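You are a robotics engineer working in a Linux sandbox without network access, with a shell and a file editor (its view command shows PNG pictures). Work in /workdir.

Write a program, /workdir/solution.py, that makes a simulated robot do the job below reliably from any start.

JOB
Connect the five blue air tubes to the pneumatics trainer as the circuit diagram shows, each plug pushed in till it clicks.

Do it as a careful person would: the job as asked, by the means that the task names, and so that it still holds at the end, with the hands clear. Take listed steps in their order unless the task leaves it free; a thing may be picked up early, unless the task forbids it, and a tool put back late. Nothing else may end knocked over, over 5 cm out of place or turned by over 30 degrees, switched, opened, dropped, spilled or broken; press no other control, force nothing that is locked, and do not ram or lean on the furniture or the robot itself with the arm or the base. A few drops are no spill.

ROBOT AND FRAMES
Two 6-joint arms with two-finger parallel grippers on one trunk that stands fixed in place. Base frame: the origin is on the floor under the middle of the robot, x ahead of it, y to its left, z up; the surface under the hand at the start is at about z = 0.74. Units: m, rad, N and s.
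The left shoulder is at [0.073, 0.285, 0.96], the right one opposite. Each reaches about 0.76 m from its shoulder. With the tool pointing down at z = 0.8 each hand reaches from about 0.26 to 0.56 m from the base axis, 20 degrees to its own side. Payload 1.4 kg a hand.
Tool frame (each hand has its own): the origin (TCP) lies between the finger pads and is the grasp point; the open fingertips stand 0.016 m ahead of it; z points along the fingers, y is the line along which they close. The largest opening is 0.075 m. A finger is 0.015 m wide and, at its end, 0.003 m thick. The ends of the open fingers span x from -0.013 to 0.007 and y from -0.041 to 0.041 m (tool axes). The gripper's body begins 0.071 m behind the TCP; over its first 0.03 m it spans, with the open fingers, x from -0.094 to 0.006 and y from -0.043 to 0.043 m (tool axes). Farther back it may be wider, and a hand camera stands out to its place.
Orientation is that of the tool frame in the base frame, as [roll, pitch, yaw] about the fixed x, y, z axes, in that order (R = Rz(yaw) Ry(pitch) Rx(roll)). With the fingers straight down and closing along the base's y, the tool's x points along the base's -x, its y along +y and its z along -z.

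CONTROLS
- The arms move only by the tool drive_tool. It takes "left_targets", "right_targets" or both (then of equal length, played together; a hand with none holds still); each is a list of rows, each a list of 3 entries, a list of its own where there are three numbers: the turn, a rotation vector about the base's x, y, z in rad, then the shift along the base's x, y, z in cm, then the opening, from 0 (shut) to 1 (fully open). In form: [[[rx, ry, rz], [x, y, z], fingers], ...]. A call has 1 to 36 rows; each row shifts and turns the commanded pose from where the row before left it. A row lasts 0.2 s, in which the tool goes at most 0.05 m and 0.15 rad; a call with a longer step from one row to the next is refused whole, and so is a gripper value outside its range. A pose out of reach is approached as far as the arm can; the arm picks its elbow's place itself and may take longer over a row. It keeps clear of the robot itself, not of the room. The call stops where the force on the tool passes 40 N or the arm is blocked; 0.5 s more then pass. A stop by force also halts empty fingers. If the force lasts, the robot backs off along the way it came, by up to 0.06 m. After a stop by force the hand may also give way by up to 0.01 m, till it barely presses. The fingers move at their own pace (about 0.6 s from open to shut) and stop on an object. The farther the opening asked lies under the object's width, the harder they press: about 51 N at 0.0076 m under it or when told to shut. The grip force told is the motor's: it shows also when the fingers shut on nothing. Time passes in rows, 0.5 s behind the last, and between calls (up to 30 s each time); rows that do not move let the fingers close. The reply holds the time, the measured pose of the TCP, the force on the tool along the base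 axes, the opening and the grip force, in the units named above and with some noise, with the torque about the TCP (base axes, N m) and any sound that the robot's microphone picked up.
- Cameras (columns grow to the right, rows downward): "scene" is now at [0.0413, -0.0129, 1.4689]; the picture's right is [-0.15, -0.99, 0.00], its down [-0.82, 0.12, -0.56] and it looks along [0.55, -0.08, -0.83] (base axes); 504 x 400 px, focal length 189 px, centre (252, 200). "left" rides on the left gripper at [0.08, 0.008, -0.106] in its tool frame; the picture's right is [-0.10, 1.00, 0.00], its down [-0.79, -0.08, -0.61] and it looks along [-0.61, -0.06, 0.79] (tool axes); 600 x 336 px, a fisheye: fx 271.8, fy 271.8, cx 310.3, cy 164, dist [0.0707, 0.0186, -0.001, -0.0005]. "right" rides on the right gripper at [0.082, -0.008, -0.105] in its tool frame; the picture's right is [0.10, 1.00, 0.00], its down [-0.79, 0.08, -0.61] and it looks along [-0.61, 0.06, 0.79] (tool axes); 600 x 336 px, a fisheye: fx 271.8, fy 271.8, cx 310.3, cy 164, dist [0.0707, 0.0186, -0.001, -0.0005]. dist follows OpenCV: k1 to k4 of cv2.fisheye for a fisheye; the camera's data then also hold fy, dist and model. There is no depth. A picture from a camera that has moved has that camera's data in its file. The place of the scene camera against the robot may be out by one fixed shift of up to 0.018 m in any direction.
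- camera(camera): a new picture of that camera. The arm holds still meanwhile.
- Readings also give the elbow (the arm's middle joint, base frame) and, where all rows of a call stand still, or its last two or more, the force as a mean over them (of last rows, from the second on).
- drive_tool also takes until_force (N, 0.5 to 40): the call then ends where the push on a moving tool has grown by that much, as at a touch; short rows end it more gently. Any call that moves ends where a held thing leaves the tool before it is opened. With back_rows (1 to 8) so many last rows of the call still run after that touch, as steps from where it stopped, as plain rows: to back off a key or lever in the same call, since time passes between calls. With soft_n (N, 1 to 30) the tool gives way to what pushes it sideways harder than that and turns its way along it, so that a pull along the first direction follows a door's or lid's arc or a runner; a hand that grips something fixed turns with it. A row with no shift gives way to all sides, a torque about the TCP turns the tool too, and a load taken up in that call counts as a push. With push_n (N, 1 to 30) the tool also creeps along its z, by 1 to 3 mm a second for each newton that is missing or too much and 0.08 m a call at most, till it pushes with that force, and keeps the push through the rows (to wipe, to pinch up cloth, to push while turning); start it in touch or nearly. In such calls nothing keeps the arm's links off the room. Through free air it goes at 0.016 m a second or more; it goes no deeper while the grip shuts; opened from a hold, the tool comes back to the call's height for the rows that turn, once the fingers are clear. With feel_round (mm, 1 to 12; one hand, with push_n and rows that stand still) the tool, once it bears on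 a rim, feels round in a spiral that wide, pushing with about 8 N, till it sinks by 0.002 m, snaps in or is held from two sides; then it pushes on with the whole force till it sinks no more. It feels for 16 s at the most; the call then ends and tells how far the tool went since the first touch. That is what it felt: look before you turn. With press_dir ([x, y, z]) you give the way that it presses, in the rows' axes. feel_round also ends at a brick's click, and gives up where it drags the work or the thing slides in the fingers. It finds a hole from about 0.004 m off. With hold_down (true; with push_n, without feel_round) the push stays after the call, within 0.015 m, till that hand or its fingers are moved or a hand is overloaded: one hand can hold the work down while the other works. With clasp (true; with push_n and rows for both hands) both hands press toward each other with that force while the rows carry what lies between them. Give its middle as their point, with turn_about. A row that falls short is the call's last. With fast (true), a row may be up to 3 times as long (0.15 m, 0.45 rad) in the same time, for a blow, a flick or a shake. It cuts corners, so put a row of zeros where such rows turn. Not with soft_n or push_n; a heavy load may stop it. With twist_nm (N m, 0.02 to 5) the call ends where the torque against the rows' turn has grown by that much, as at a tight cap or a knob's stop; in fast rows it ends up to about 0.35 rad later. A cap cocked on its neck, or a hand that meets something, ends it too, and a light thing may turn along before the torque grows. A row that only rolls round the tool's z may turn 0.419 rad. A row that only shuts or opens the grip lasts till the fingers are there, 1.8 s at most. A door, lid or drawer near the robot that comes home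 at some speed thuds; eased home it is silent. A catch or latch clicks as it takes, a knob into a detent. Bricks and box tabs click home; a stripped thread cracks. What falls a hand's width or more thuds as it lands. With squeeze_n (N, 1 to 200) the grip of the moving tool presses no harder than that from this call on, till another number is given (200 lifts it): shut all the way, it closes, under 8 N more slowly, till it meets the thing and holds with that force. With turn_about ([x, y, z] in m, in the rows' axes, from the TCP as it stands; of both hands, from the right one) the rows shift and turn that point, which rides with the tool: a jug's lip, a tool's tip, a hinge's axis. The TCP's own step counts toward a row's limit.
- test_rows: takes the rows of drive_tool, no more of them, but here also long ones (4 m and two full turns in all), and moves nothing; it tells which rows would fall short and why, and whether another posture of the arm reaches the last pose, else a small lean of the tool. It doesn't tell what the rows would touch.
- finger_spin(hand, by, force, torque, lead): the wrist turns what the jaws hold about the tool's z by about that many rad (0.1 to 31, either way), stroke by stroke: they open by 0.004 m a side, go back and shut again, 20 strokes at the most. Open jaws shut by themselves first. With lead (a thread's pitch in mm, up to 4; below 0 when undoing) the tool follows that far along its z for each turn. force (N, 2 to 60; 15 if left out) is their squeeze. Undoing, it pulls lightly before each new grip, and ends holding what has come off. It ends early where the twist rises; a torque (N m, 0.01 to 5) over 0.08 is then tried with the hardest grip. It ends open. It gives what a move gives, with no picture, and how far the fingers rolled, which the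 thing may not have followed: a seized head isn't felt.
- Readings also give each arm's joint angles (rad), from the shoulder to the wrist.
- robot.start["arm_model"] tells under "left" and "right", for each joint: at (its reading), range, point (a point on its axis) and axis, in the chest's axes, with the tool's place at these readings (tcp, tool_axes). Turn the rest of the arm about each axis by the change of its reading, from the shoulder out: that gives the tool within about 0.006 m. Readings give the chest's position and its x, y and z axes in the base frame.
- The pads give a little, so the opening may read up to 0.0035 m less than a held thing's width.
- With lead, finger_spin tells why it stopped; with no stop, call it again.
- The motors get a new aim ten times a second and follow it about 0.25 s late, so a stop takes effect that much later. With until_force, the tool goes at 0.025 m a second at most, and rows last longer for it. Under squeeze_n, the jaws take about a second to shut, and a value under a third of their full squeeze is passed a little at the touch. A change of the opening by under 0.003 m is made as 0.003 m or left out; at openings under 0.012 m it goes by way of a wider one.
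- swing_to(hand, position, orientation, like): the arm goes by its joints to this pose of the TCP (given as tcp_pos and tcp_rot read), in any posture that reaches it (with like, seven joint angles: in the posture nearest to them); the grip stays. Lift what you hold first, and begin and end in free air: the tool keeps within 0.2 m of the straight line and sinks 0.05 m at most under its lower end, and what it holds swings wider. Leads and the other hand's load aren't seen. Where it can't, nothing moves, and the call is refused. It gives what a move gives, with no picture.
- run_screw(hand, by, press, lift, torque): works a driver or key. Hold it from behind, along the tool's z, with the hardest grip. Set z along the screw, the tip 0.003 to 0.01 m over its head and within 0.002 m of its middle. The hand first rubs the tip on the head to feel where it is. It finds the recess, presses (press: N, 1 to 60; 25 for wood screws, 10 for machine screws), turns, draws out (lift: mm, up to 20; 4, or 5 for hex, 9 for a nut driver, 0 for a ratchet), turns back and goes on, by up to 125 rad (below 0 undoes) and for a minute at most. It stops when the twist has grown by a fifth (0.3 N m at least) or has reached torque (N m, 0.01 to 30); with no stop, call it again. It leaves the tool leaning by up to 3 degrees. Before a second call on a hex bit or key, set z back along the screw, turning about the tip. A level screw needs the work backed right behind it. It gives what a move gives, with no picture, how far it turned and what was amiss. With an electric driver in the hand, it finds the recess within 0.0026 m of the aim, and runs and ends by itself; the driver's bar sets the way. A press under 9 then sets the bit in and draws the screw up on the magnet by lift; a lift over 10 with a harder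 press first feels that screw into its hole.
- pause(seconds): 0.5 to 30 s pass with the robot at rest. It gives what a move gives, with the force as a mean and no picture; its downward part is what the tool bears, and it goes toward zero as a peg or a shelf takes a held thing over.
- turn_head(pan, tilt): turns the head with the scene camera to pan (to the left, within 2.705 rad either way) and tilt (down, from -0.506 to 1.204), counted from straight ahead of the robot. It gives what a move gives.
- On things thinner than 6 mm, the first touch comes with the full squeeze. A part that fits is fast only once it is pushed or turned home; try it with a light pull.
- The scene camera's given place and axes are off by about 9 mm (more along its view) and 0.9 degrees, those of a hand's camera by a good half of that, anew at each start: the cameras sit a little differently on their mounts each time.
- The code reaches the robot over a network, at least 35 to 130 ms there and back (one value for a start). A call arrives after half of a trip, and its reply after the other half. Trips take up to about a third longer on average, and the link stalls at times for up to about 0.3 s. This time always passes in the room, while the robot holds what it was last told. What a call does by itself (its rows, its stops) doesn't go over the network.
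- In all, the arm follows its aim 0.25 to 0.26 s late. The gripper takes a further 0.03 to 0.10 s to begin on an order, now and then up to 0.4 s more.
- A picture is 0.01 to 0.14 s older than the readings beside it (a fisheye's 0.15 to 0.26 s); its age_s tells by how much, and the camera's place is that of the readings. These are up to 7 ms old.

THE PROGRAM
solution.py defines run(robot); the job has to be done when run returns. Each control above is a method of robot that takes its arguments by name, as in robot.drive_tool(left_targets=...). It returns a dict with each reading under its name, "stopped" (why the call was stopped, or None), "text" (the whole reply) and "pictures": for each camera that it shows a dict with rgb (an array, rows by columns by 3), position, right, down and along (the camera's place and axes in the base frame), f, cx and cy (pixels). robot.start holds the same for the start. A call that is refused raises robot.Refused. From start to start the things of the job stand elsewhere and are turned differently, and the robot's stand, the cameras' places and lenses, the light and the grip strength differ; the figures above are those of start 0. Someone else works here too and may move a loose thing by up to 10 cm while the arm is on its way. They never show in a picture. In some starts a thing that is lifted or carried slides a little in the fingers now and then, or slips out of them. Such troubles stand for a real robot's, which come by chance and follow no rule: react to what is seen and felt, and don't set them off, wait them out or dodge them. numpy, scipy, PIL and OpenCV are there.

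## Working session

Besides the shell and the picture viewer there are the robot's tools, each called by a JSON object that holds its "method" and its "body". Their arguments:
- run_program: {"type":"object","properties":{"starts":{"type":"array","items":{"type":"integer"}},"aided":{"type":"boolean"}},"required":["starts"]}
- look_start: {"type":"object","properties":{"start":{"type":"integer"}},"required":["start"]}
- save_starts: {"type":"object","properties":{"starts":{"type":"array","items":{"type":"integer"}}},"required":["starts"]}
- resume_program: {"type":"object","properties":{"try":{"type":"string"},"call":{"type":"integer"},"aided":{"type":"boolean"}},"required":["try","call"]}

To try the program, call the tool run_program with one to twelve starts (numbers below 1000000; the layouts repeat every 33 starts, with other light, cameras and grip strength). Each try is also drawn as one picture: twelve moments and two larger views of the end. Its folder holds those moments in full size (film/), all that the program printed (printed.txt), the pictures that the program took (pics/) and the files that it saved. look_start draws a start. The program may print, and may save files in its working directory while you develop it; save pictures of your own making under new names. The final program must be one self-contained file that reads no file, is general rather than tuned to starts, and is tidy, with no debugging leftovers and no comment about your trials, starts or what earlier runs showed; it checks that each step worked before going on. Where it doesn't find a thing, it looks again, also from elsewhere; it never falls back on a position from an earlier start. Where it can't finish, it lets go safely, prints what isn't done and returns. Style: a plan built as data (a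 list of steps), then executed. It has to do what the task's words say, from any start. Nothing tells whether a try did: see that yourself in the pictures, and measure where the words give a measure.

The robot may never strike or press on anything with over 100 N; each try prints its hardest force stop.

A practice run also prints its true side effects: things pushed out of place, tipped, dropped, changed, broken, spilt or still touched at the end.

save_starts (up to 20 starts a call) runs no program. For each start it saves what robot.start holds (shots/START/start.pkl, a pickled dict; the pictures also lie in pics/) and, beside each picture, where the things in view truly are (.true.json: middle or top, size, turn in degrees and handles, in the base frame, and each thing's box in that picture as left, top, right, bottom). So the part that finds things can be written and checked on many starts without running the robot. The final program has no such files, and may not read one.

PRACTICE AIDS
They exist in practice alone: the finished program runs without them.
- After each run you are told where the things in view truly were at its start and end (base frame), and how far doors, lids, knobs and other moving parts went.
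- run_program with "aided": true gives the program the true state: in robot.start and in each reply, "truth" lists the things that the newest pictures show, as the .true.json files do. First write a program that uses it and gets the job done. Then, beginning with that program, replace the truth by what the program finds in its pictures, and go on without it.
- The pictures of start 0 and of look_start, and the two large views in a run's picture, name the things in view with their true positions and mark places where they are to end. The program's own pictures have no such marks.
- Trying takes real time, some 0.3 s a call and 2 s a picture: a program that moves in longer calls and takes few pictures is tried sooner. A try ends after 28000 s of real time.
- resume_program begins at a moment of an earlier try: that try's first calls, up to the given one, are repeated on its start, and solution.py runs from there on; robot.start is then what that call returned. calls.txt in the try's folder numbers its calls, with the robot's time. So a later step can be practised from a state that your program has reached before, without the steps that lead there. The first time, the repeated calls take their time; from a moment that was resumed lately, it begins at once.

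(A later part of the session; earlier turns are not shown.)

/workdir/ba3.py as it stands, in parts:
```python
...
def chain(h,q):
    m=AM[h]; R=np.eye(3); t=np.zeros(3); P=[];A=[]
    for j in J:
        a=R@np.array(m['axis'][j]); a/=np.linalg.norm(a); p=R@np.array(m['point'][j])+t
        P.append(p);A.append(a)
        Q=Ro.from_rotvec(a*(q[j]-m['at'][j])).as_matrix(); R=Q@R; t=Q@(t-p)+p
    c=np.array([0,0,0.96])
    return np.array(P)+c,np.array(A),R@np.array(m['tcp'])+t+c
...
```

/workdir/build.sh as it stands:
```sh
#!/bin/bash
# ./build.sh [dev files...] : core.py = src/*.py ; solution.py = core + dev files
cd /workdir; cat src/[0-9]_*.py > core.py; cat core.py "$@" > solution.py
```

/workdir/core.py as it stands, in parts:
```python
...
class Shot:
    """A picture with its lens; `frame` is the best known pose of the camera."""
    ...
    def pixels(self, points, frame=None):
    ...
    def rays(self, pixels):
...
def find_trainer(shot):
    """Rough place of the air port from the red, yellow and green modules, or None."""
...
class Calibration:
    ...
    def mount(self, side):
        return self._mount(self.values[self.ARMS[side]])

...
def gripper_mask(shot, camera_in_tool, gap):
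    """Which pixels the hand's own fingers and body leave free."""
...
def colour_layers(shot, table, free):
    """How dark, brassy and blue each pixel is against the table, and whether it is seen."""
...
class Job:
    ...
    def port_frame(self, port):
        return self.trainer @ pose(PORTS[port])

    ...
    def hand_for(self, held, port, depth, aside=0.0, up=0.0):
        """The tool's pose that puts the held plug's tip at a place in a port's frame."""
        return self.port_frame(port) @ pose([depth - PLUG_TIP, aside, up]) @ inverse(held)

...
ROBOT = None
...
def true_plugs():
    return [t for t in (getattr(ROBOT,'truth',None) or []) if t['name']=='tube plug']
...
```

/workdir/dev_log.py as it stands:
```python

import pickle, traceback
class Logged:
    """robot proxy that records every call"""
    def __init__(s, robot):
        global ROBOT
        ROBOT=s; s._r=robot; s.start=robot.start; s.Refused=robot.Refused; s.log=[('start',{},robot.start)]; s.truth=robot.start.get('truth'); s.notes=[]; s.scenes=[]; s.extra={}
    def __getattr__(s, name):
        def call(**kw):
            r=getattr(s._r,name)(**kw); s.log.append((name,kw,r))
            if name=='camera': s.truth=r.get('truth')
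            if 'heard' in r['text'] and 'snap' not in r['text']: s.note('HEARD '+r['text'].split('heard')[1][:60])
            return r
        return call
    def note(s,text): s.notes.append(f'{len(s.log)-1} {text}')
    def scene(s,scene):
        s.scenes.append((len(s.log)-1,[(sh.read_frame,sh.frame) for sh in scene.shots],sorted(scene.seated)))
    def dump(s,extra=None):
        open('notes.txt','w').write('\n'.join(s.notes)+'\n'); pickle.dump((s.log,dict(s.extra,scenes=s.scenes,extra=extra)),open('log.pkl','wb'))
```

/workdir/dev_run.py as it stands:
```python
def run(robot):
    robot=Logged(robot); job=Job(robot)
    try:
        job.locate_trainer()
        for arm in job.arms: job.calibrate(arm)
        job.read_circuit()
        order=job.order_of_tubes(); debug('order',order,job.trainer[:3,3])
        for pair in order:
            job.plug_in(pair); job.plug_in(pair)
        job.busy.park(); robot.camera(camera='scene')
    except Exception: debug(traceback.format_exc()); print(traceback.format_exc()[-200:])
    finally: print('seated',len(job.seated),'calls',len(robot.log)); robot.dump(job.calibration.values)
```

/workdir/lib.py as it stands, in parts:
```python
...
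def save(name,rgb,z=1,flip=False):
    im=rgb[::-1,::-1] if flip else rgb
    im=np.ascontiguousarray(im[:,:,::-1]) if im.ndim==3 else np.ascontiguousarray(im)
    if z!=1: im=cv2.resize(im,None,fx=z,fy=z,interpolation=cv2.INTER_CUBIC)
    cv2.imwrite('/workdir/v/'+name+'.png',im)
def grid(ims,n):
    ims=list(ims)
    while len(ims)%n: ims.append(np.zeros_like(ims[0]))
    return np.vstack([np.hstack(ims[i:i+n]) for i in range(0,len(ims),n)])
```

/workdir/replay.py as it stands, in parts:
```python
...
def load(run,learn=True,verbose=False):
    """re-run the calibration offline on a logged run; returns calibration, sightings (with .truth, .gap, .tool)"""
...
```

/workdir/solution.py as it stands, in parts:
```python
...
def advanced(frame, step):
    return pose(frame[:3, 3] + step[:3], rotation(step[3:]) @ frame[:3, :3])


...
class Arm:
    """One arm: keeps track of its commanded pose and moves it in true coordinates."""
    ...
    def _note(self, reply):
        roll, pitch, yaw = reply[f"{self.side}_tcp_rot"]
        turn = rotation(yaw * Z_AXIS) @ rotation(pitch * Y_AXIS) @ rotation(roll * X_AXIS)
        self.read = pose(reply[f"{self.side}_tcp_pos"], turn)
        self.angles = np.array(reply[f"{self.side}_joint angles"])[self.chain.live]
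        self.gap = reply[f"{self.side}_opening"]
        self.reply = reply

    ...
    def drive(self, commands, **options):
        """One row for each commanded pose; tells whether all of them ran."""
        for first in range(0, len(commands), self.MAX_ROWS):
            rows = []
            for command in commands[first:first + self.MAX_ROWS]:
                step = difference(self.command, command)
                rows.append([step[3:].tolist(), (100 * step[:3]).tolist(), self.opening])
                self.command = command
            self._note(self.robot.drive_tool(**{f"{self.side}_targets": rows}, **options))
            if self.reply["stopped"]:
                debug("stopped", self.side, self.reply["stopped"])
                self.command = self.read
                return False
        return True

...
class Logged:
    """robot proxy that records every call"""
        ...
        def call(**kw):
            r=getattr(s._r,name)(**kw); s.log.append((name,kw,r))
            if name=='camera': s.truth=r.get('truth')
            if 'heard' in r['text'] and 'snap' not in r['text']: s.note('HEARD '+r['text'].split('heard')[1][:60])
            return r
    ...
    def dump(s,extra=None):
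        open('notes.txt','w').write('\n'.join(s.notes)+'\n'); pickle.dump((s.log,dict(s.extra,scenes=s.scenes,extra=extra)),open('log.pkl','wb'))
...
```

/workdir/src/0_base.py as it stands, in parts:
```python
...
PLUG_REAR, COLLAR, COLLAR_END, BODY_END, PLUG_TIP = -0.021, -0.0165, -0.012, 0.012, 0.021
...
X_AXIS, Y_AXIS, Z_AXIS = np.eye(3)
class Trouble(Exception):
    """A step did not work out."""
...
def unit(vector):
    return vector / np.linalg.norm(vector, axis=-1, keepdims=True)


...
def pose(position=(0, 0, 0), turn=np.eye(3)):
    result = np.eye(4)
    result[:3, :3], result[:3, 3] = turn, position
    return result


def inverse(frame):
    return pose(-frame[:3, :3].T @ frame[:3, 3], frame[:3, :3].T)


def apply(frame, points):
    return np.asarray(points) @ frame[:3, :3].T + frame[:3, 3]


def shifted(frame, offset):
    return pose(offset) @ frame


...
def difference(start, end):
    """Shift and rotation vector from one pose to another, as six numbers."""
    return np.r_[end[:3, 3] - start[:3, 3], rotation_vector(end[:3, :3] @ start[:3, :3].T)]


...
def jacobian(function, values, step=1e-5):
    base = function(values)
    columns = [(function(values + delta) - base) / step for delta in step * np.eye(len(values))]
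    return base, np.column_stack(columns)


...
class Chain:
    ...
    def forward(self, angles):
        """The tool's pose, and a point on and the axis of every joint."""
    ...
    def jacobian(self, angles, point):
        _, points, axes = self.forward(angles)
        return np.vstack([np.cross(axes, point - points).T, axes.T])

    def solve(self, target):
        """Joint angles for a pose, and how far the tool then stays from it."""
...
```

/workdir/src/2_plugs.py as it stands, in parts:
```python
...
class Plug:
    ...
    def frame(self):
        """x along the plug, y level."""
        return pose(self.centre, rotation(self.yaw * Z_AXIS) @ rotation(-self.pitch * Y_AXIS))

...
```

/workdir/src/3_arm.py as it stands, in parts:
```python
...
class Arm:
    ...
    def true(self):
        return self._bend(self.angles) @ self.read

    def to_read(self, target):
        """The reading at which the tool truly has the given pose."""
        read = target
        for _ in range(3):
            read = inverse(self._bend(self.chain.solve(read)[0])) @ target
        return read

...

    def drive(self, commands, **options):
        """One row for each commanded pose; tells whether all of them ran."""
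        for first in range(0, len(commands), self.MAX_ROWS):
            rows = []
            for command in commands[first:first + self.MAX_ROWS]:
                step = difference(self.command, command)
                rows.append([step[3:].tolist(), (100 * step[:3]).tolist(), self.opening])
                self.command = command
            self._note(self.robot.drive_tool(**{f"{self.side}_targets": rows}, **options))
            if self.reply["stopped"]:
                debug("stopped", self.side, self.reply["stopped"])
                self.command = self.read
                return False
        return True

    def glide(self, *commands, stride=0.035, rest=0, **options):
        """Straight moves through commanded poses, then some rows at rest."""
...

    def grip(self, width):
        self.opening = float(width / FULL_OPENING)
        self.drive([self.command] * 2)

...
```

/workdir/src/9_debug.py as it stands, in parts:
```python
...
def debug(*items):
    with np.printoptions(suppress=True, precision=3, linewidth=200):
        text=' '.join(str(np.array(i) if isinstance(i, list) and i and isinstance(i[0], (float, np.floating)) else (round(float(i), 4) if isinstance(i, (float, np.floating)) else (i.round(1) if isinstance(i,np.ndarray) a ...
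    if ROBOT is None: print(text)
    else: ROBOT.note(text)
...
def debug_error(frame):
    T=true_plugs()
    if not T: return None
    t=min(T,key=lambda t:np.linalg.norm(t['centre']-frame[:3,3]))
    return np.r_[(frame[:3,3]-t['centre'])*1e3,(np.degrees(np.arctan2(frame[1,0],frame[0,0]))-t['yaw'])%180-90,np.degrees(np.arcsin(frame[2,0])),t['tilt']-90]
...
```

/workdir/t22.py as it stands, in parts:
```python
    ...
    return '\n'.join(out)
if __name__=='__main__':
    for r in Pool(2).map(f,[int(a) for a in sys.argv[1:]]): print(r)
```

View /workdir/runs/019_start0/film.png

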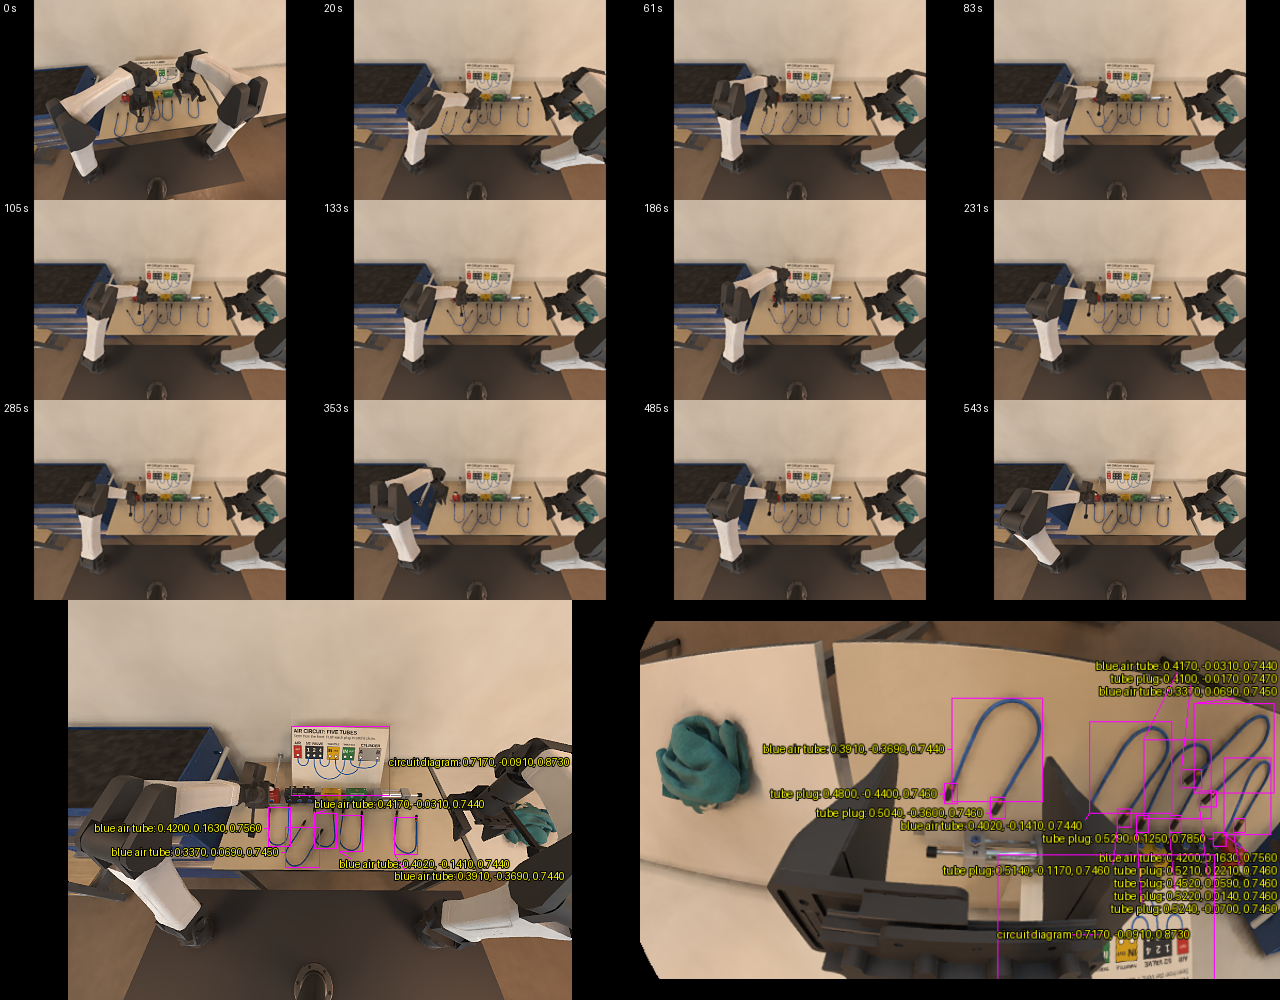

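```bash
cd /workdir; ls runs/019_start0
cat > mkstate.py <<'E'
"""replay a logged run offline up to a call and pickle the Job:  mkstate.py RUN CALL"""
import sys,pickle,types,copyreg,io,os,numpy as np
class Stop(BaseException): pass
def replay(run,call=10**9,source=None,hook=None):
    log,ex=pickle.load(open(f'/workdir/runs/{run}/log.pkl','rb'))
    m=types.ModuleType('sol'); sys.modules['sol']=m
    exec(compile(open(source or f'/workdir/runs/{run}/solution.py').read(),'sol','exec'),m.__dict__)
    out={}
    class R:
        start=log[0][2]; Refused=RuntimeError; n=0
        def __getattr__(s,name):
            def f(**kw):
                if R.n>=min(call,len(log)-1):
                    if not out:
                        fr=sys._getframe(); loc={}
                        while fr: loc={**fr.f_locals,**loc} if fr.f_code.co_filename=='sol' else loc; fr=fr.f_back
                        job=loc['job']
                        for a in job.arms:
                            c=m.Arm(R,a.side)
                            for n,k,r in log[1:R.n+1]:
                                if n=='camera': continue
                                c._note(r)
                                for w,p,o in k.get(a.side+'_targets',[]): c.command=m.advanced(c.command,np.r_[np.array(p)/100,w]); c.opening=o
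                                if r['stopped'] and a.side+'_targets' in k: c.command=c.read
                            a.command,a.opening=c.command,c.opening
                        out.update(job=job,loc=loc,blob=dumps(m,(job,{k:loc[k] for k in('held','port','pair') if k in loc})))
                    raise Stop
                R.n+=1; assert log[R.n][0]==name,(R.n,name,log[R.n][0]); return log[R.n][2]
            return f
    m.Logged.dump=lambda s,*a:None
    if hook: hook(m)
    try: m.run(R())
    except Stop: pass
    return m,out
def dumps(m,obj):
    class P(pickle.Pickler):
        def persistent_id(s,o):
            if isinstance(o,m.Logged): return 'robot'
            if isinstance(o,np.ndarray) and o.size>50000: return 'none'
    f=io.BytesIO(); P(f).dump(obj); return f.getvalue()
if __name__=='__main__':
    m,out=replay(sys.argv[1],int(sys.argv[2])); open('/workdir/state.pkl','wb').write(out['blob']); print(len(out['blob']),out['job'].seated)
E
cat > dev_resume.py <<'E'
def load_job(robot):
    class U(pickle.Unpickler):
        def persistent_load(s,k): return robot if k=='robot' else None
        def find_class(s,mod,name): return globals()[name] if mod=='sol' else super().find_class(mod,name)
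    return U(open('/workdir/state.pkl','rb')).load()
E
ls runs/019_start0/solution.py || cp solution.py runs/019_start0/ ; cp solution.py runs/019_start9/ 2>/dev/null; time python mkstate.py 019_start0 58; sed -n 55,62p runs/019_start0/calls.txt | cut -c1-150
```

```text
calls.txt
film
film.png
log.pkl
notes.txt
pics
printed.txt
solution.py
runs/019_start0/solution.py
seated 0 calls 59
400678 set()
55 71.6 s drive_tool
56 71.7 s camera
57 73.9 s drive_tool
58 74.0 s camera
59 74.9 s drive_tool
60 76.3 s drive_tool
61 77.3 s drive_tool
62 78.7 s drive_tool
real	0m9.266s
user	0m9.506s
sys	0m0.560s
```

```bash
cd /workdir; python - <<'E'
s=open('src/3_arm.py').read()
a=s.index("    def drive(self"); b=s.index("    def grip(self")
s=s[:a]+'''    def glide(self, *commands, stride=0.045, rest=0):
        """Straight moves through commanded poses, then rows at rest; tells whether all ran."""
        poses = [self.command]
        for command in commands:
            start, step = poses[-1], difference(poses[-1], command)
            count = int(max(np.linalg.norm(step[:3]) / stride, np.linalg.norm(step[3:]) / 0.145)) + 1
            poses += [advanced(start, step * (k + 1) / count) for k in range(count)]
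        poses += poses[-1:] * rest
        steps = [difference(start, end) for start, end in zip(poses, poses[1:])]
        rows = [[step[3:].tolist(), (100 * step[:3]).tolist(), self.opening] for step in steps]
        self.command = poses[-1]
        for first in range(0, len(rows), self.MAX_ROWS):
            self._note(self.robot.drive_tool(**{f"{self.side}_targets": rows[first:first + self.MAX_ROWS]}))
            if self.reply["stopped"]:
                debug("stopped", self.side, self.reply["stopped"])
                self.command = self.read
                return False
        return True

    def travel(self, *targets, stride=0.035):
        """Move through true poses in free air; an arm that ends far off is aimed anew."""
        reads = [self.to_read(target) for target in targets]
        for tolerance in (0.005, 0.008, 0.015):
            if self.glide(*reads, stride=stride, rest=1):
                error = difference(self.read, reads[-1])
                if np.linalg.norm(error[:3]) < tolerance and np.linalg.norm(error[3:]) < 4 * tolerance:
                    return
                debug("resync", error * 1e3)
                self.command = self.read
            reads = reads[-1:]
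        raise Trouble(f"the {self.side} hand does not get where it should")

    def approach(self, target, way, tolerance, tries=4):
        """Come to a true pose along the vector `way`, again if the tool ends off that line.

        The joints stick, so each try is aimed off by a part of the errors so far.
        """
        read, along = self.to_read(target), unit(way)
        for _ in range(tries):
            aim = shifted(read, self.aim_off)
            self.glide(shifted(aim, -way), stride=0.01)
            self.glide(aim, stride=0.004, rest=1)
            error = (read - self.read)[:3, 3]
            debug("  approach", error * 1e3)
            self.aim_off = np.clip(self.aim_off + 0.5 * error, -0.004, 0.004)
            if np.linalg.norm(np.cross(error, along)) < tolerance:
                return

    def press(self, read, point, along, strokes, rest=0):
        """Press with a point of the tool by aiming the soft joints past a read pose.

        Each stroke is a force along the given direction and a shift of that pose.
        """
        angles = self.chain.solve(read)[0]
        give = along @ self.chain.jacobian(angles, apply(read, point))[:3] / self.STIFFNESS
        base = inverse(self.chain.forward(angles)[0]) @ read
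        return self.glide(*[shifted(self.chain.forward(angles + force * give)[0] @ base, self.aim_off + shift)
                            for force, shift in strokes], stride=0.049, rest=rest)

'''+s[b:]
s=s.replace("        self.drive([self.command] * 2)","        self.glide(rest=2)")
open('src/3_arm.py','w').write(s)
E
cat > dev_x1.py <<'E'
def run(robot):
    robot=Logged(robot); job,L=load_job(robot); held,port=L['held'],L['port']; arm=job.busy; frame=job.port_frame(port); X,Y,Z=frame[:3,:3].T
    tip = apply(held, PLUG_TIP * X_AXIS)
    tp=lambda: apply(inverse(frame) @ arm.true, tip)*1e3
    try:
        for a,u in((0,0),(0,4),(0,-4),(4,0),(-4,0),(4,4),(-4,-4),(6,0),(0,7),(0,0)):
            arm.approach(job.hand_for(held,port,-0.002,a/1e3,u/1e3),0.01*X,0.001,3)
            base=arm.to_read(job.hand_for(held,port,0.0,a/1e3,u/1e3)); P=[tp()]
            arm.press(base,tip,X,[(1.5,0*X),(3,0*X),(5,0*X)],rest=1); P.append(tp())
            circ=lambda r,n:[(5,r*(np.cos(t)*Y+np.sin(t)*Z)) for t in np.linspace(0,2*np.pi,n+1)]
            arm.press(base,tip,X,circ(0.003,6),rest=1); P.append(tp())
            arm.press(base,tip,X,circ(0.005,8),rest=1); P.append(tp())
            arm.press(base,tip,X,[(5,-0.005*Y)],rest=1); P.append(tp())
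            arm.press(base,tip,X,[(5,0*Y)],rest=1); P.append(tp())
            robot.camera(camera='left')
            print(a,u,' '.join(str(p.round(1)) for p in P),debug_error(arm.true@held)[:3].round(1))
            arm.glide(base)
    except Exception: print(traceback.format_exc())
    finally: robot.dump()
E
./build.sh dev_log.py dev_resume.py dev_x1.py
```

```text
(no output)
```

{"method": "resume_program", "body": {"try": "019_start0", "call": 58, "aided": true}}

```text
start 0: the program ran to its end; ended at 208 s after 106 calls; force stops 0; side effects: air tube b is still touched; picture: runs/020_start0/film.png
truly, at the start (base frame, m): blue air tube middle [0.329, 0.242, 0.744]; tube plug middle [0.438, 0.276, 0.746], turned -94.0 degrees; tube plug middle [0.432, 0.193, 0.746], turned -94.0 degrees; blue air tube middle [0.337, 0.069, 0.745]; tube plug middle [0.452, 0.058, 0.746], turned -116.0 degrees; tube plug middle [0.41, -0.017, 0.747], turned -117.0 degrees; blue air tube middle [0.417, -0.031, 0.744]; tube plug middle [0.522, 0.014, 0.746], turned -88.0 degrees; tube plug middle [0.524, -0.07, 0.746], turned -88.0 degrees; blue air tube middle [0.402, -0.141, 0.744]; tube plug middle [0.514, -0.117, 0.746], turned -100.0 degrees; tube plug middle [0.5, -0.2, 0.746], turned -100.0 degrees; blue air tube middle [0.391, -0.369, 0.744]; tube plug middle [0.504, -0.36, 0.746], turned -107.0 degrees; tube plug middle [0.48, -0.44, 0.746], turned -107.0 degrees; circuit diagram middle [0.717, -0.091, 0.873], turned -93.0 degrees
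truly, at the end (base frame, m): blue air tube middle [0.4, 0.162, 0.759]; tube plug middle [0.462, 0.274, 0.746], turned -49.0 degrees; tube plug middle [0.523, 0.129, 0.794], turned -90.0 degrees; blue air tube middle [0.337, 0.069, 0.745]; tube plug middle [0.452, 0.058, 0.746], turned -116.0 degrees; tube plug middle [0.41, -0.017, 0.747], turned -117.0 degrees; blue air tube middle [0.417, -0.031, 0.744]; tube plug middle [0.522, 0.014, 0.746], turned -88.0 degrees; tube plug middle [0.524, -0.07, 0.746], turned -88.0 degrees; blue air tube middle [0.402, -0.141, 0.744]; tube plug middle [0.514, -0.117, 0.746], turned -100.0 degrees; tube plug middle [0.5, -0.2, 0.746], turned -100.0 degrees; blue air tube middle [0.391, -0.369, 0.744]; tube plug middle [0.504, -0.36, 0.746], turned -107.0 degrees; tube plug middle [0.48, -0.44, 0.746], turned -107.0 degrees; circuit diagram middle [0.717, -0.091, 0.873], turned -93.0 degrees
0 0 [-1.8 -0.2  0.8] [3.4 0.3 0.4] [3.8 0.6 0.9] [4.3 0.6 0.9] [ 3.9 -0.1  0.8] [4.2 0.4 0.7] [ 0.6  0.3 -1.1]
0 4 [-1.5 -0.1  4.8] [2.1 1.1 5.4] [2.2 1.5 5.9] [2.  1.7 4.5] [1.8 0.5 4.4] [2.1 1.  4.4] [ 1.5 -0.1 -0.2]
0 -4 [-1.4 -0.4 -4.4] [ 2.1  1.2 -2.5] [ 1.9  1.3 -3.4] [ 2.3  2.1 -3.9] [ 1.7  1.  -4. ] [ 2.   1.6 -3.8] [ 1.4  0.5 -0.5]
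4 0 [-1.1  3.4  0. ] [2.1 5.  0.5] [2.  5.2 0.7] [ 2.   5.9 -0.4] [ 1.6  4.4 -0.4] [ 2.   5.5 -0.2] [ 1.5  0.3 -0. ]
-4 0 [-2.  -4.2  1.4] [ 1.7 -3.1  2.2] [ 2.  -2.6  1.8] [4.2 0.2 0.9] [ 3.7 -1.8  0.6] [ 4.4 -0.2  1. ] [ 0.8  0.5 -0.8]
4 4 [-2.4  3.8  4.3] [2.  5.8 5.3] [2.1 5.9 5.3] [2.1 6.8 4.7] [1.8 5.2 4.6] [2.  6.3 4.8] [ 1.4  0.1 -0. ]
-4 -4 [-1.9 -4.5 -3.5] [ 1.8 -1.9 -2.4] [ 1.9 -1.9 -2.9] [ 2.  -1.6 -4. ] [ 1.7 -3.  -4.2] [ 2.1 -1.9 -4.2] [ 1.5  1.1 -0.9]
6 0 [-1.3  6.7 -0.7] [2.  6.9 1.6] [2.2 7.1 1.2] [2.5 7.7 0. ] [ 1.7  6.6 -0.1] [ 2.4  7.4 -0. ] [ 1.8  0.2 -0.9]
0 7 [-4.3 -0.1  7.1] [13.4 -0.7 18.5] [13.8  0.6 16.5] [14.1  0.9 15.7] [13.2 -1.1 15.3] [13.5  0.3 15.5] [ 1.   0.  -1.2]
0 0 [2.6 0.3 8.6] [ 6.1  3.9 10. ] [6.  4.1 9.5] [6.1 4.5 9.7] [5.4 1.7 9.5] [6.1 4.  9.3] [ 0.6 -0.4 -2.2]
```

```bash
cd /workdir; cat > showpics.py <<'E'
import sys,lib,cv2,glob,numpy as np
run=sys.argv[1]; ims=[]
for c in sys.argv[2:]:
    f=glob.glob(f'runs/{run}/pics/{int(c):03d}_*.png')
    if not f: print('none',c); continue
    im=cv2.imread(f[0])[:,:,::-1]; im=im[::-1,::-1] if 'scene' not in f[0] else cv2.resize(im,(600,336))
    im=np.ascontiguousarray(im); cv2.putText(im,c,(5,20),0,0.6,(255,255,0),2); ims.append(im)
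lib.save('a',lib.grid(ims,3 if len(ims)>4 else 2),1 if len(ims)>4 else 1.4)
E
sed -n 93,110p runs/019_start0/calls.txt | grep camera | tr '\n' ' '; python showpics.py 019_start0 97 99 101 103 105 107
```

```text
97 119.5 s camera 99 121.3 s camera 101 123.5 s camera 103 125.4 s camera 105 130.9 s camera 107 133.1 s camera none 97
none 99
none 101
none 103
none 105
none 107Traceback (most recent call last):
  File "/workdir/showpics.py", line 8, in <module>
    lib.save('a',lib.grid(ims,3 if len(ims)>4 else 2),1 if len(ims)>4 else 1.4)
                 ~~~~~~~~^^^^^^^^^^^^^^^^^^^^^^^^^^^^
  File "/workdir/lib.py", line 36, in grid
    return np.vstack([np.hstack(ims[i:i+n]) for i in range(0,len(ims),n)])
           ~~~~~~~~~^^^^^^^^^^^^^^^^^^^^^^^^^^^^^^^^^^^^^^^^^^^^^^^^^^^^^^
    return _nx.concatenate(arrs, 0, dtype=dtype, casting=casting)
           ~~~~~~~~~~~~~~~^^^^^^^^^^^^^^^^^^^^^^^^^^^^^^^^^^^^^^^
ValueError: need at least one array to concatenate
```

View /workdir/v/a.png

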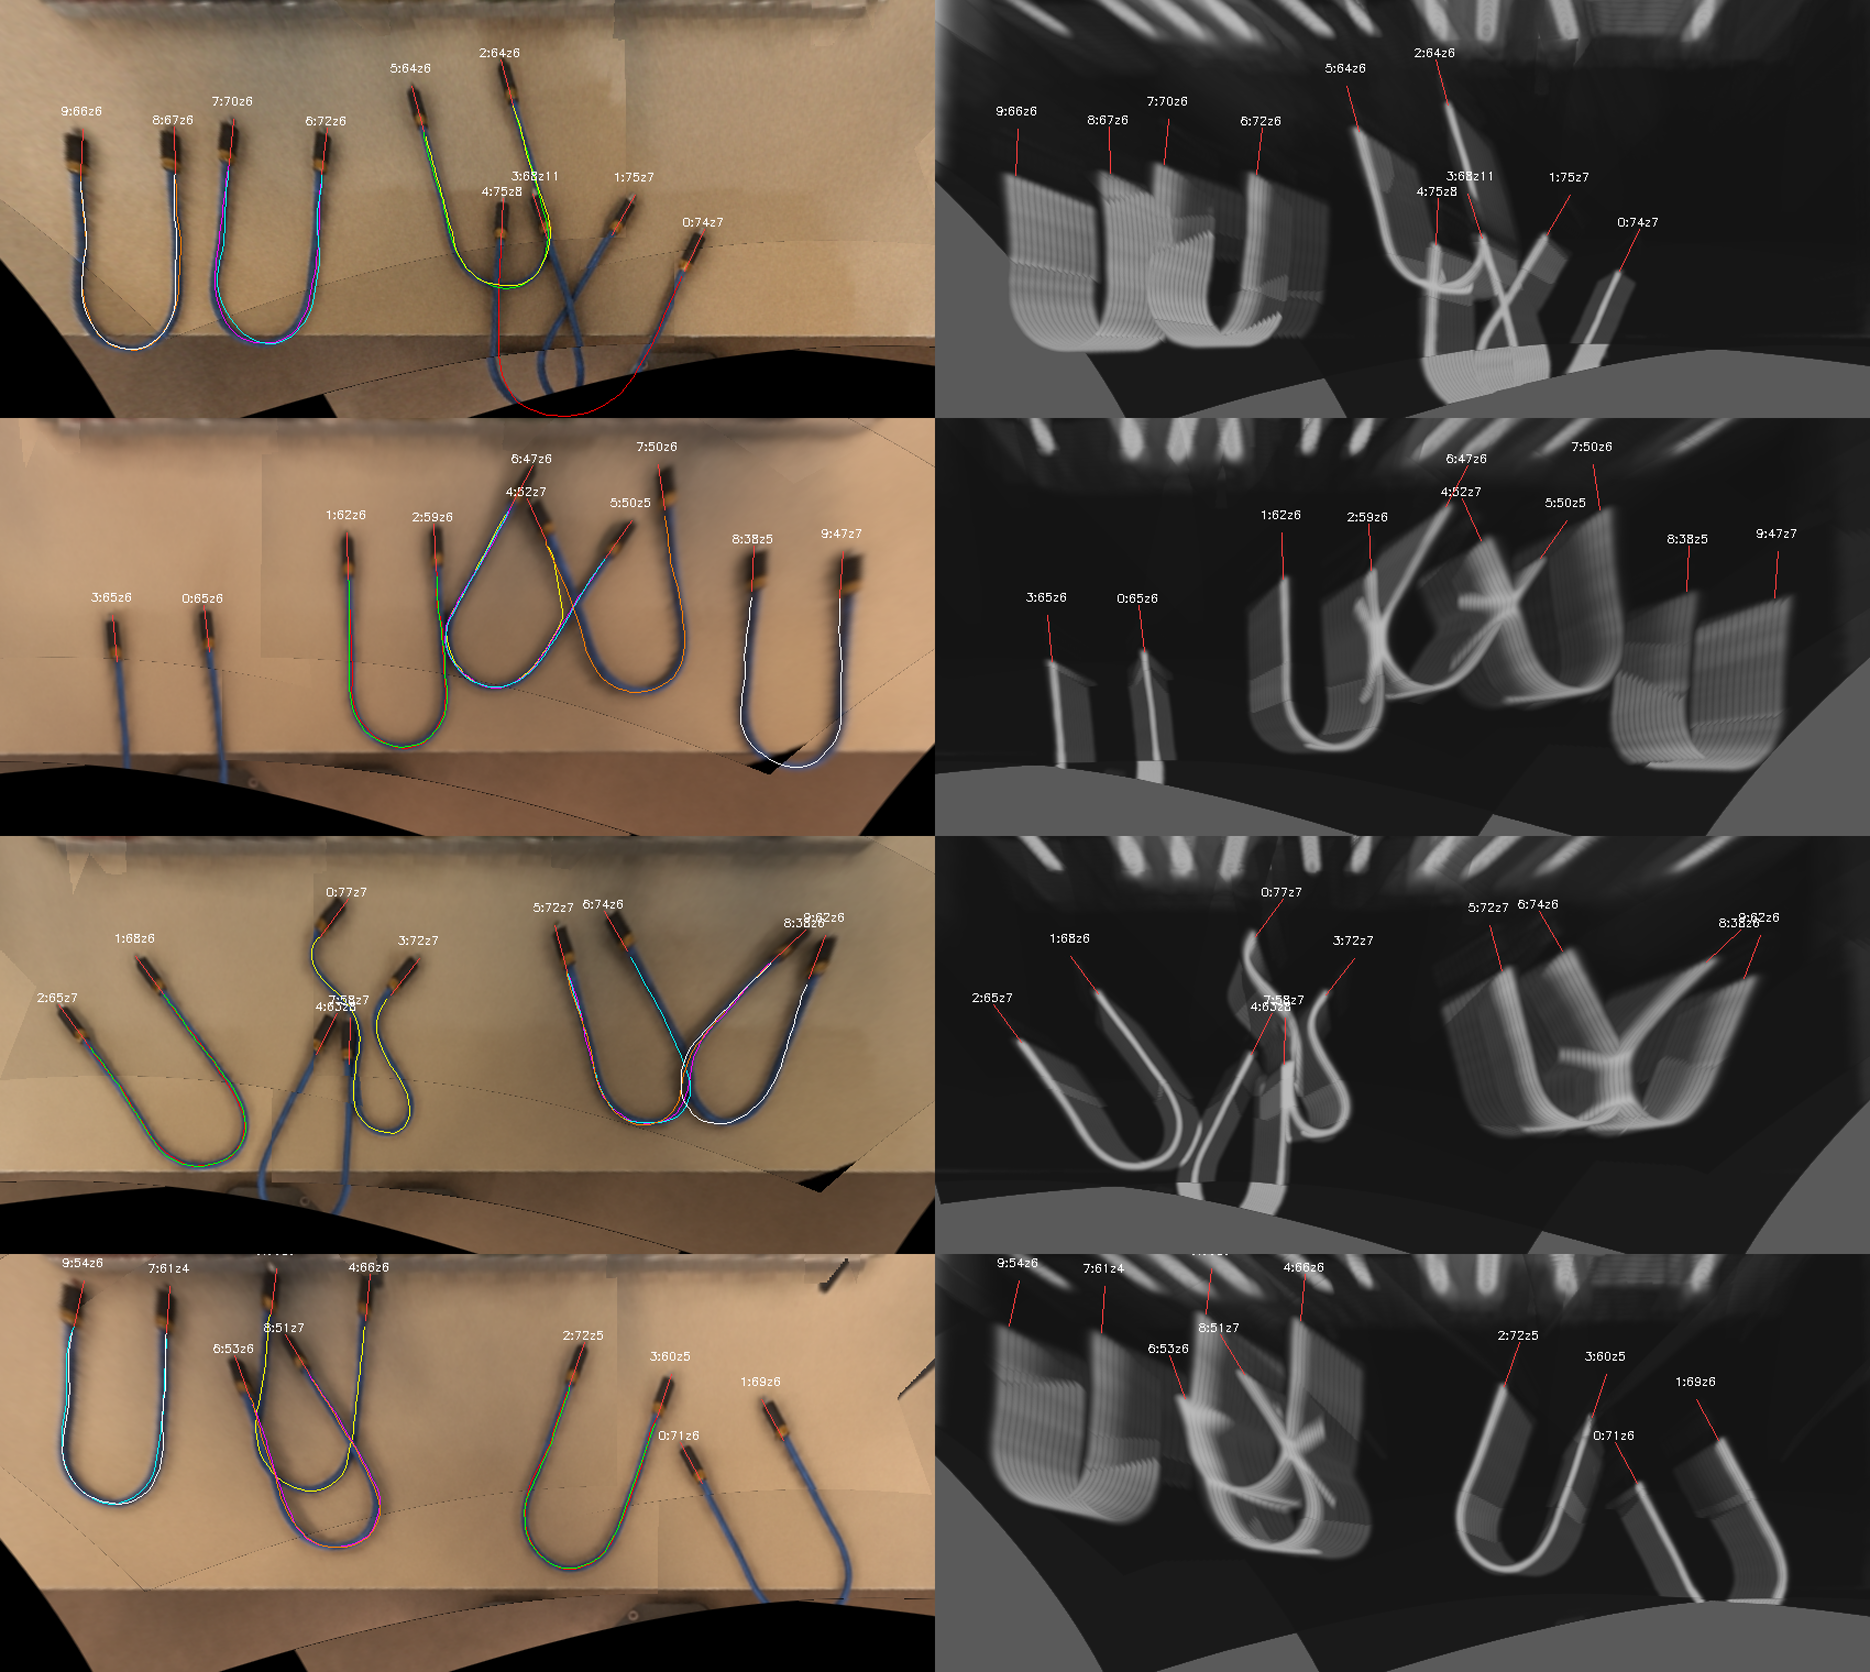

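```bash
cd /workdir; cat > showpics.py <<'E'
import sys,lib,cv2,pickle,numpy as np
log,_=pickle.load(open(f'runs/{sys.argv[1]}/log.pkl','rb')); ims=[]
for c in sys.argv[2:]:
    i=int(c)
    while log[i][0]!='camera': i-=1
    h=log[i][1]['camera']; im=np.array(log[i][2]['pictures'][h]['rgb']); im=im[::-1,::-1] if h!='scene' else cv2.resize(im[60:330,10:494],(600,336))
    im=np.ascontiguousarray(im); cv2.putText(im,f'{i} {h}',(5,20),0,0.6,(255,255,0),2); ims.append(im)
lib.save('a',lib.grid(ims,3 if len(ims)>4 else 2),1 if len(ims)>4 else 1.3)
E
python showpics.py 019_start0 97 99 101 103 105 107
```

```text
(no output)
```

View /workdir/v/a.png

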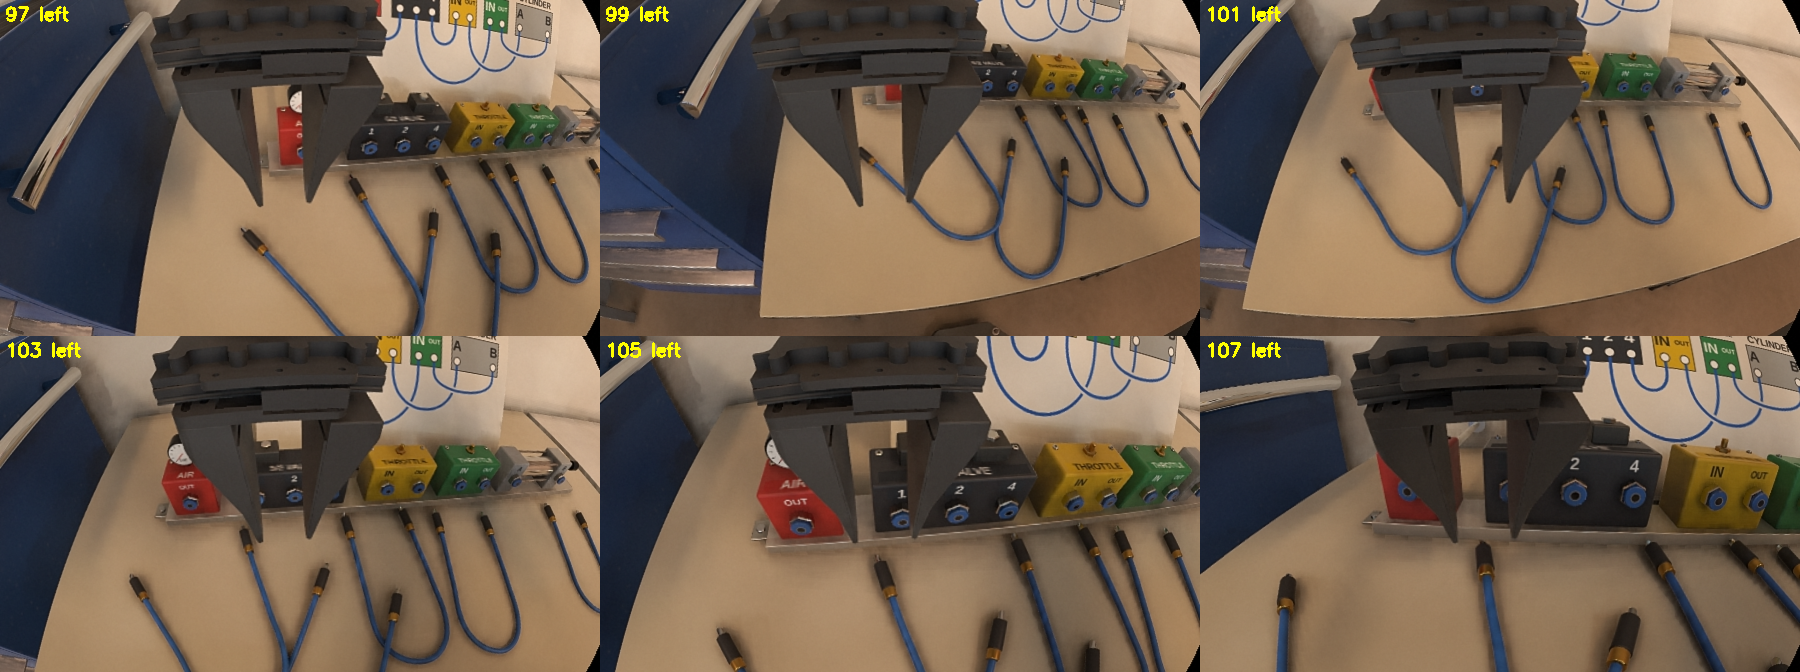

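```bash
cd /workdir; cat > t26.py <<'E'
from core import *
import pickle
log,ex=pickle.load(open('runs/019_start0/log.pkl','rb'))
def tri(obs):
    A=np.zeros((3,3));b=np.zeros(3)
    for i,(u,v) in obs:
        s=Shot(log[i][2]['pictures']['left']); r=s.rays(np.array([599-u,335-v])); M=np.eye(3)-np.outer(r,r); A+=M;b+=M@s.frame[:3,3]
    return np.linalg.solve(A,b).round(3)
print('handle near end',tri([(97,(25,205)),(99,(90,107))]),'far end',tri([(97,(137,22)),(103,(75,37)),(107,(137,47))]))
print('table front left corner',tri([(99,(160,317)),(101,(45,310))]))
E
python t26.py
```

```text
handle near end [0.442 0.425 0.883] far end [0.812 0.415 0.894]
table front left corner [0.294 0.433 0.658]
```

{"method": "look_start", "body": {"start": 0}}

```text
clock: 0.0
left_tcp_pos: [0.2745, 0.0133, 1.0078]
left_tcp_rot: [-3.122, 0.009, 3.136]
left_ft_force: [0.6, 0.3, -0.2]
left_moment: [-0.03, 0.02, 0.0]
left_opening: 0.0749
left_grip_force: 0.0
left_joint angles: [0.834, 0.447, 0.0, 1.164, 1.51, 1.564, 0.831]
left_elbow: [0.15, 0.201, 1.1982]
right_tcp_pos: [0.3291, -0.2213, 1.0065]
right_tcp_rot: [3.137, 0.007, 3.135]
right_ft_force: [0.1, 0.2, -0.1]
right_moment: [0.0, 0.0, -0.02]
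right_opening: 0.0749
right_grip_force: 0.1
right_joint angles: [0.244, 0.19, 0.0, 1.51, 1.433, 1.567, 0.251]
right_elbow: [0.1279, -0.283, 1.219]
chest position: [-0.0001, 0.0001, 0.9599]
chest axes: [[1.0, -0.0004, 0.0], [0.0004, 1.0, 0.0], [0.0, 0.0, 1.0]]
head pan, tilt: [-0.147, 0.977]
pictures: runs/021_start0/pics/000_scene.png, runs/021_start0/pics/000_right.png, runs/021_start0/pics/000_left.png
```

View /workdir/runs/019_start0/pics/000_scene.png

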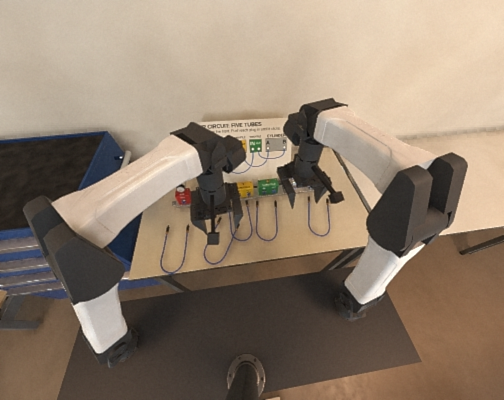

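```bash
cd /workdir; cat > t27.py <<'E'
from core import *
import pickle,glob,json
# plug extents relative to the air port over all layouts
for st in range(33):
    S=pickle.load(open(f'shots/{st}/start.pkl','rb')); P={}
    for f in glob.glob(f'shots/{st}/pics/*.true.json'):
        J=json.load(open(f)); J=J if isinstance(J,list) else [v for v in J.values() if isinstance(v,list)][0]
        for t in J:
            if t['name']=='tube plug': P[tuple(np.round(t['centre'],3))]=t
    a=find_trainer(Shot(S['pictures']['scene'])); C=np.array(list(P))
    print(st,None if a is None else a[:2].round(2),len(C),C.min(0)[:2],C.max(0)[:2],end=' | ' if st%2==0 else '\n')
E
python t27.py
```

```text
0 [0.53 0.22] 10 [ 0.41 -0.44] [0.524 0.276] | 1 None 10 [ 0.342 -0.327] [0.447 0.338]
2 [0.55 0.3 ] 10 [ 0.372 -0.327] [0.521 0.238] | 3 [0.56 0.3 ] 10 [ 0.363 -0.325] [0.516 0.379]
4 [0.5  0.37] 10 [ 0.334 -0.271] [0.465 0.388] | 5 [0.56 0.3 ] 10 [ 0.332 -0.227] [0.483 0.328]
6 [0.5  0.33] 10 [ 0.354 -0.266] [0.493 0.357] | 7 [0.56 0.25] 10 [ 0.389 -0.431] [0.528 0.205]
8 [0.56 0.32] 10 [ 0.362 -0.309] [0.498 0.315] | 9 [0.53 0.25] 10 [ 0.405 -0.404] [0.493 0.208]
10 [0.54 0.21] 10 [ 0.401 -0.367] [0.515 0.29 ] | 11 None 10 [ 0.399 -0.366] [0.51  0.307]
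12 [0.57 0.32] 10 [ 0.414 -0.376] [0.518 0.314] | 13 None 10 [ 0.376 -0.296] [0.497 0.35 ]
14 [0.56 0.34] 10 [ 0.373 -0.157] [0.523 0.384] | 15 None 10 [ 0.401 -0.222] [0.51  0.334]
16 None 10 [ 0.389 -0.3  ] [0.462 0.42 ] | 17 [0.58 0.31] 10 [ 0.405 -0.348] [0.49  0.325]
18 [0.53 0.33] 10 [ 0.36  -0.364] [0.497 0.299] | 19 [0.48 0.21] 10 [ 0.285 -0.341] [0.463 0.129]
20 [0.54 0.3 ] 10 [ 0.376 -0.311] [0.508 0.352] | 21 None 10 [ 0.385 -0.291] [0.522 0.382]
22 [0.47 0.26] 10 [ 0.342 -0.373] [0.447 0.317] | 23 None 10 [ 0.408 -0.337] [0.523 0.365]
24 [0.55 0.33] 10 [ 0.349 -0.229] [0.511 0.323] | 25 [0.58 0.34] 10 [ 0.374 -0.288] [0.486 0.388]
26 [0.47 0.22] 10 [ 0.316 -0.343] [0.444 0.211] | 27 None 10 [ 0.392 -0.293] [0.522 0.478]
28 None 10 [ 0.44 -0.34] [0.524 0.353] | 29 [0.49 0.4 ] 10 [ 0.294 -0.2  ] [0.434 0.438]
30 [0.53 0.32] 10 [ 0.369 -0.298] [0.525 0.333] | 31 [0.54 0.27] 10 [ 0.42  -0.271] [0.525 0.207]
32 [0.55 0.33] 10 [ 0.382 -0.37 ] [0.523 0.311] | 
```

```bash
cd /workdir; cat > held.py <<'E'
"""collect in-hand pictures (shot, tool pose, prior, truth) from runs"""
import mkstate,sys,pickle,numpy as np
from multiprocessing import Pool
def collect(run):
    out=[]
    def hook(m):
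        look=m.Arm.look
        def f(arm,wanted):
            s=look(arm,wanted); fr=sys._getframe()
            while fr and 'held' not in fr.f_locals: fr=fr.f_back
            if fr and 0.008<arm.gap<0.0125:
                held=fr.f_locals['held']; T=m.true_plugs(); p=(arm.true@held)[:3,3]; t=min(T,key=lambda t:np.linalg.norm(t['centre']-p)) if T else None
                d=dict(s.shot.__dict__); d['rgb']=d['rgb'].astype(np.uint8); d['layers']=None
                out.append(dict(run=run,call=len(m.ROBOT.log)-1,shot=d,true=arm.true,held=held,truth=t,table=arm.calibration.table,cit=arm.camera_in_tool@arm.calibration.mount(arm.side),gap=arm.gap,port=fr.f_locals.get('port')))
            return s
        m.Arm.look=f
    mkstate.replay(run,hook=hook); pickle.dump(out,open(f'/tmp/held_{run}.pkl','wb')); return len(out)
if __name__=='__main__': print(Pool(2).map(collect,sys.argv[1:]))
E
export OMP_NUM_THREADS=1 OPENBLAS_NUM_THREADS=1; time python held.py 019_start0 019_start9 | tail -1
cat > t28.py <<'E'
from core import *
import pickle,glob,lib
def load(pat='*'):
    H=[h for f in sorted(glob.glob(f'/tmp/held_{pat}.pkl')) for h in pickle.load(open(f,'rb'))]
    for h in H:
        s=Shot.__new__(Shot); s.__dict__.update(h['shot']); s.rgb=s.rgb.astype(np.float32); h['s']=s
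        s.layers=colour_layers(s,h['table'],gripper_mask(s,h['cit'],h['gap']))
    return H
if __name__=='__main__':
    ims=[]
    for h in load()[:16]:
        s=h['s']; u=s.pixels((h['true']@h['held'])[:3,3]).round().astype(int); w=np.s_[u[1]-45:u[1]+40,u[0]-25:u[0]+25]
        ims+=[np.clip(s.rgb[w][::-1,::-1]*1.4,0,255).astype(np.uint8),(s.layers[w][...,:3]*(0.4+0.6*s.layers[w][...,3:])*255)[::-1,::-1].astype(np.uint8)]
    lib.save('a',lib.grid(ims,12),3)
E
python t28.py
```

```text
[12, 8]
real	0m33.166s
user	0m56.312s
sys	0m1.548s
```

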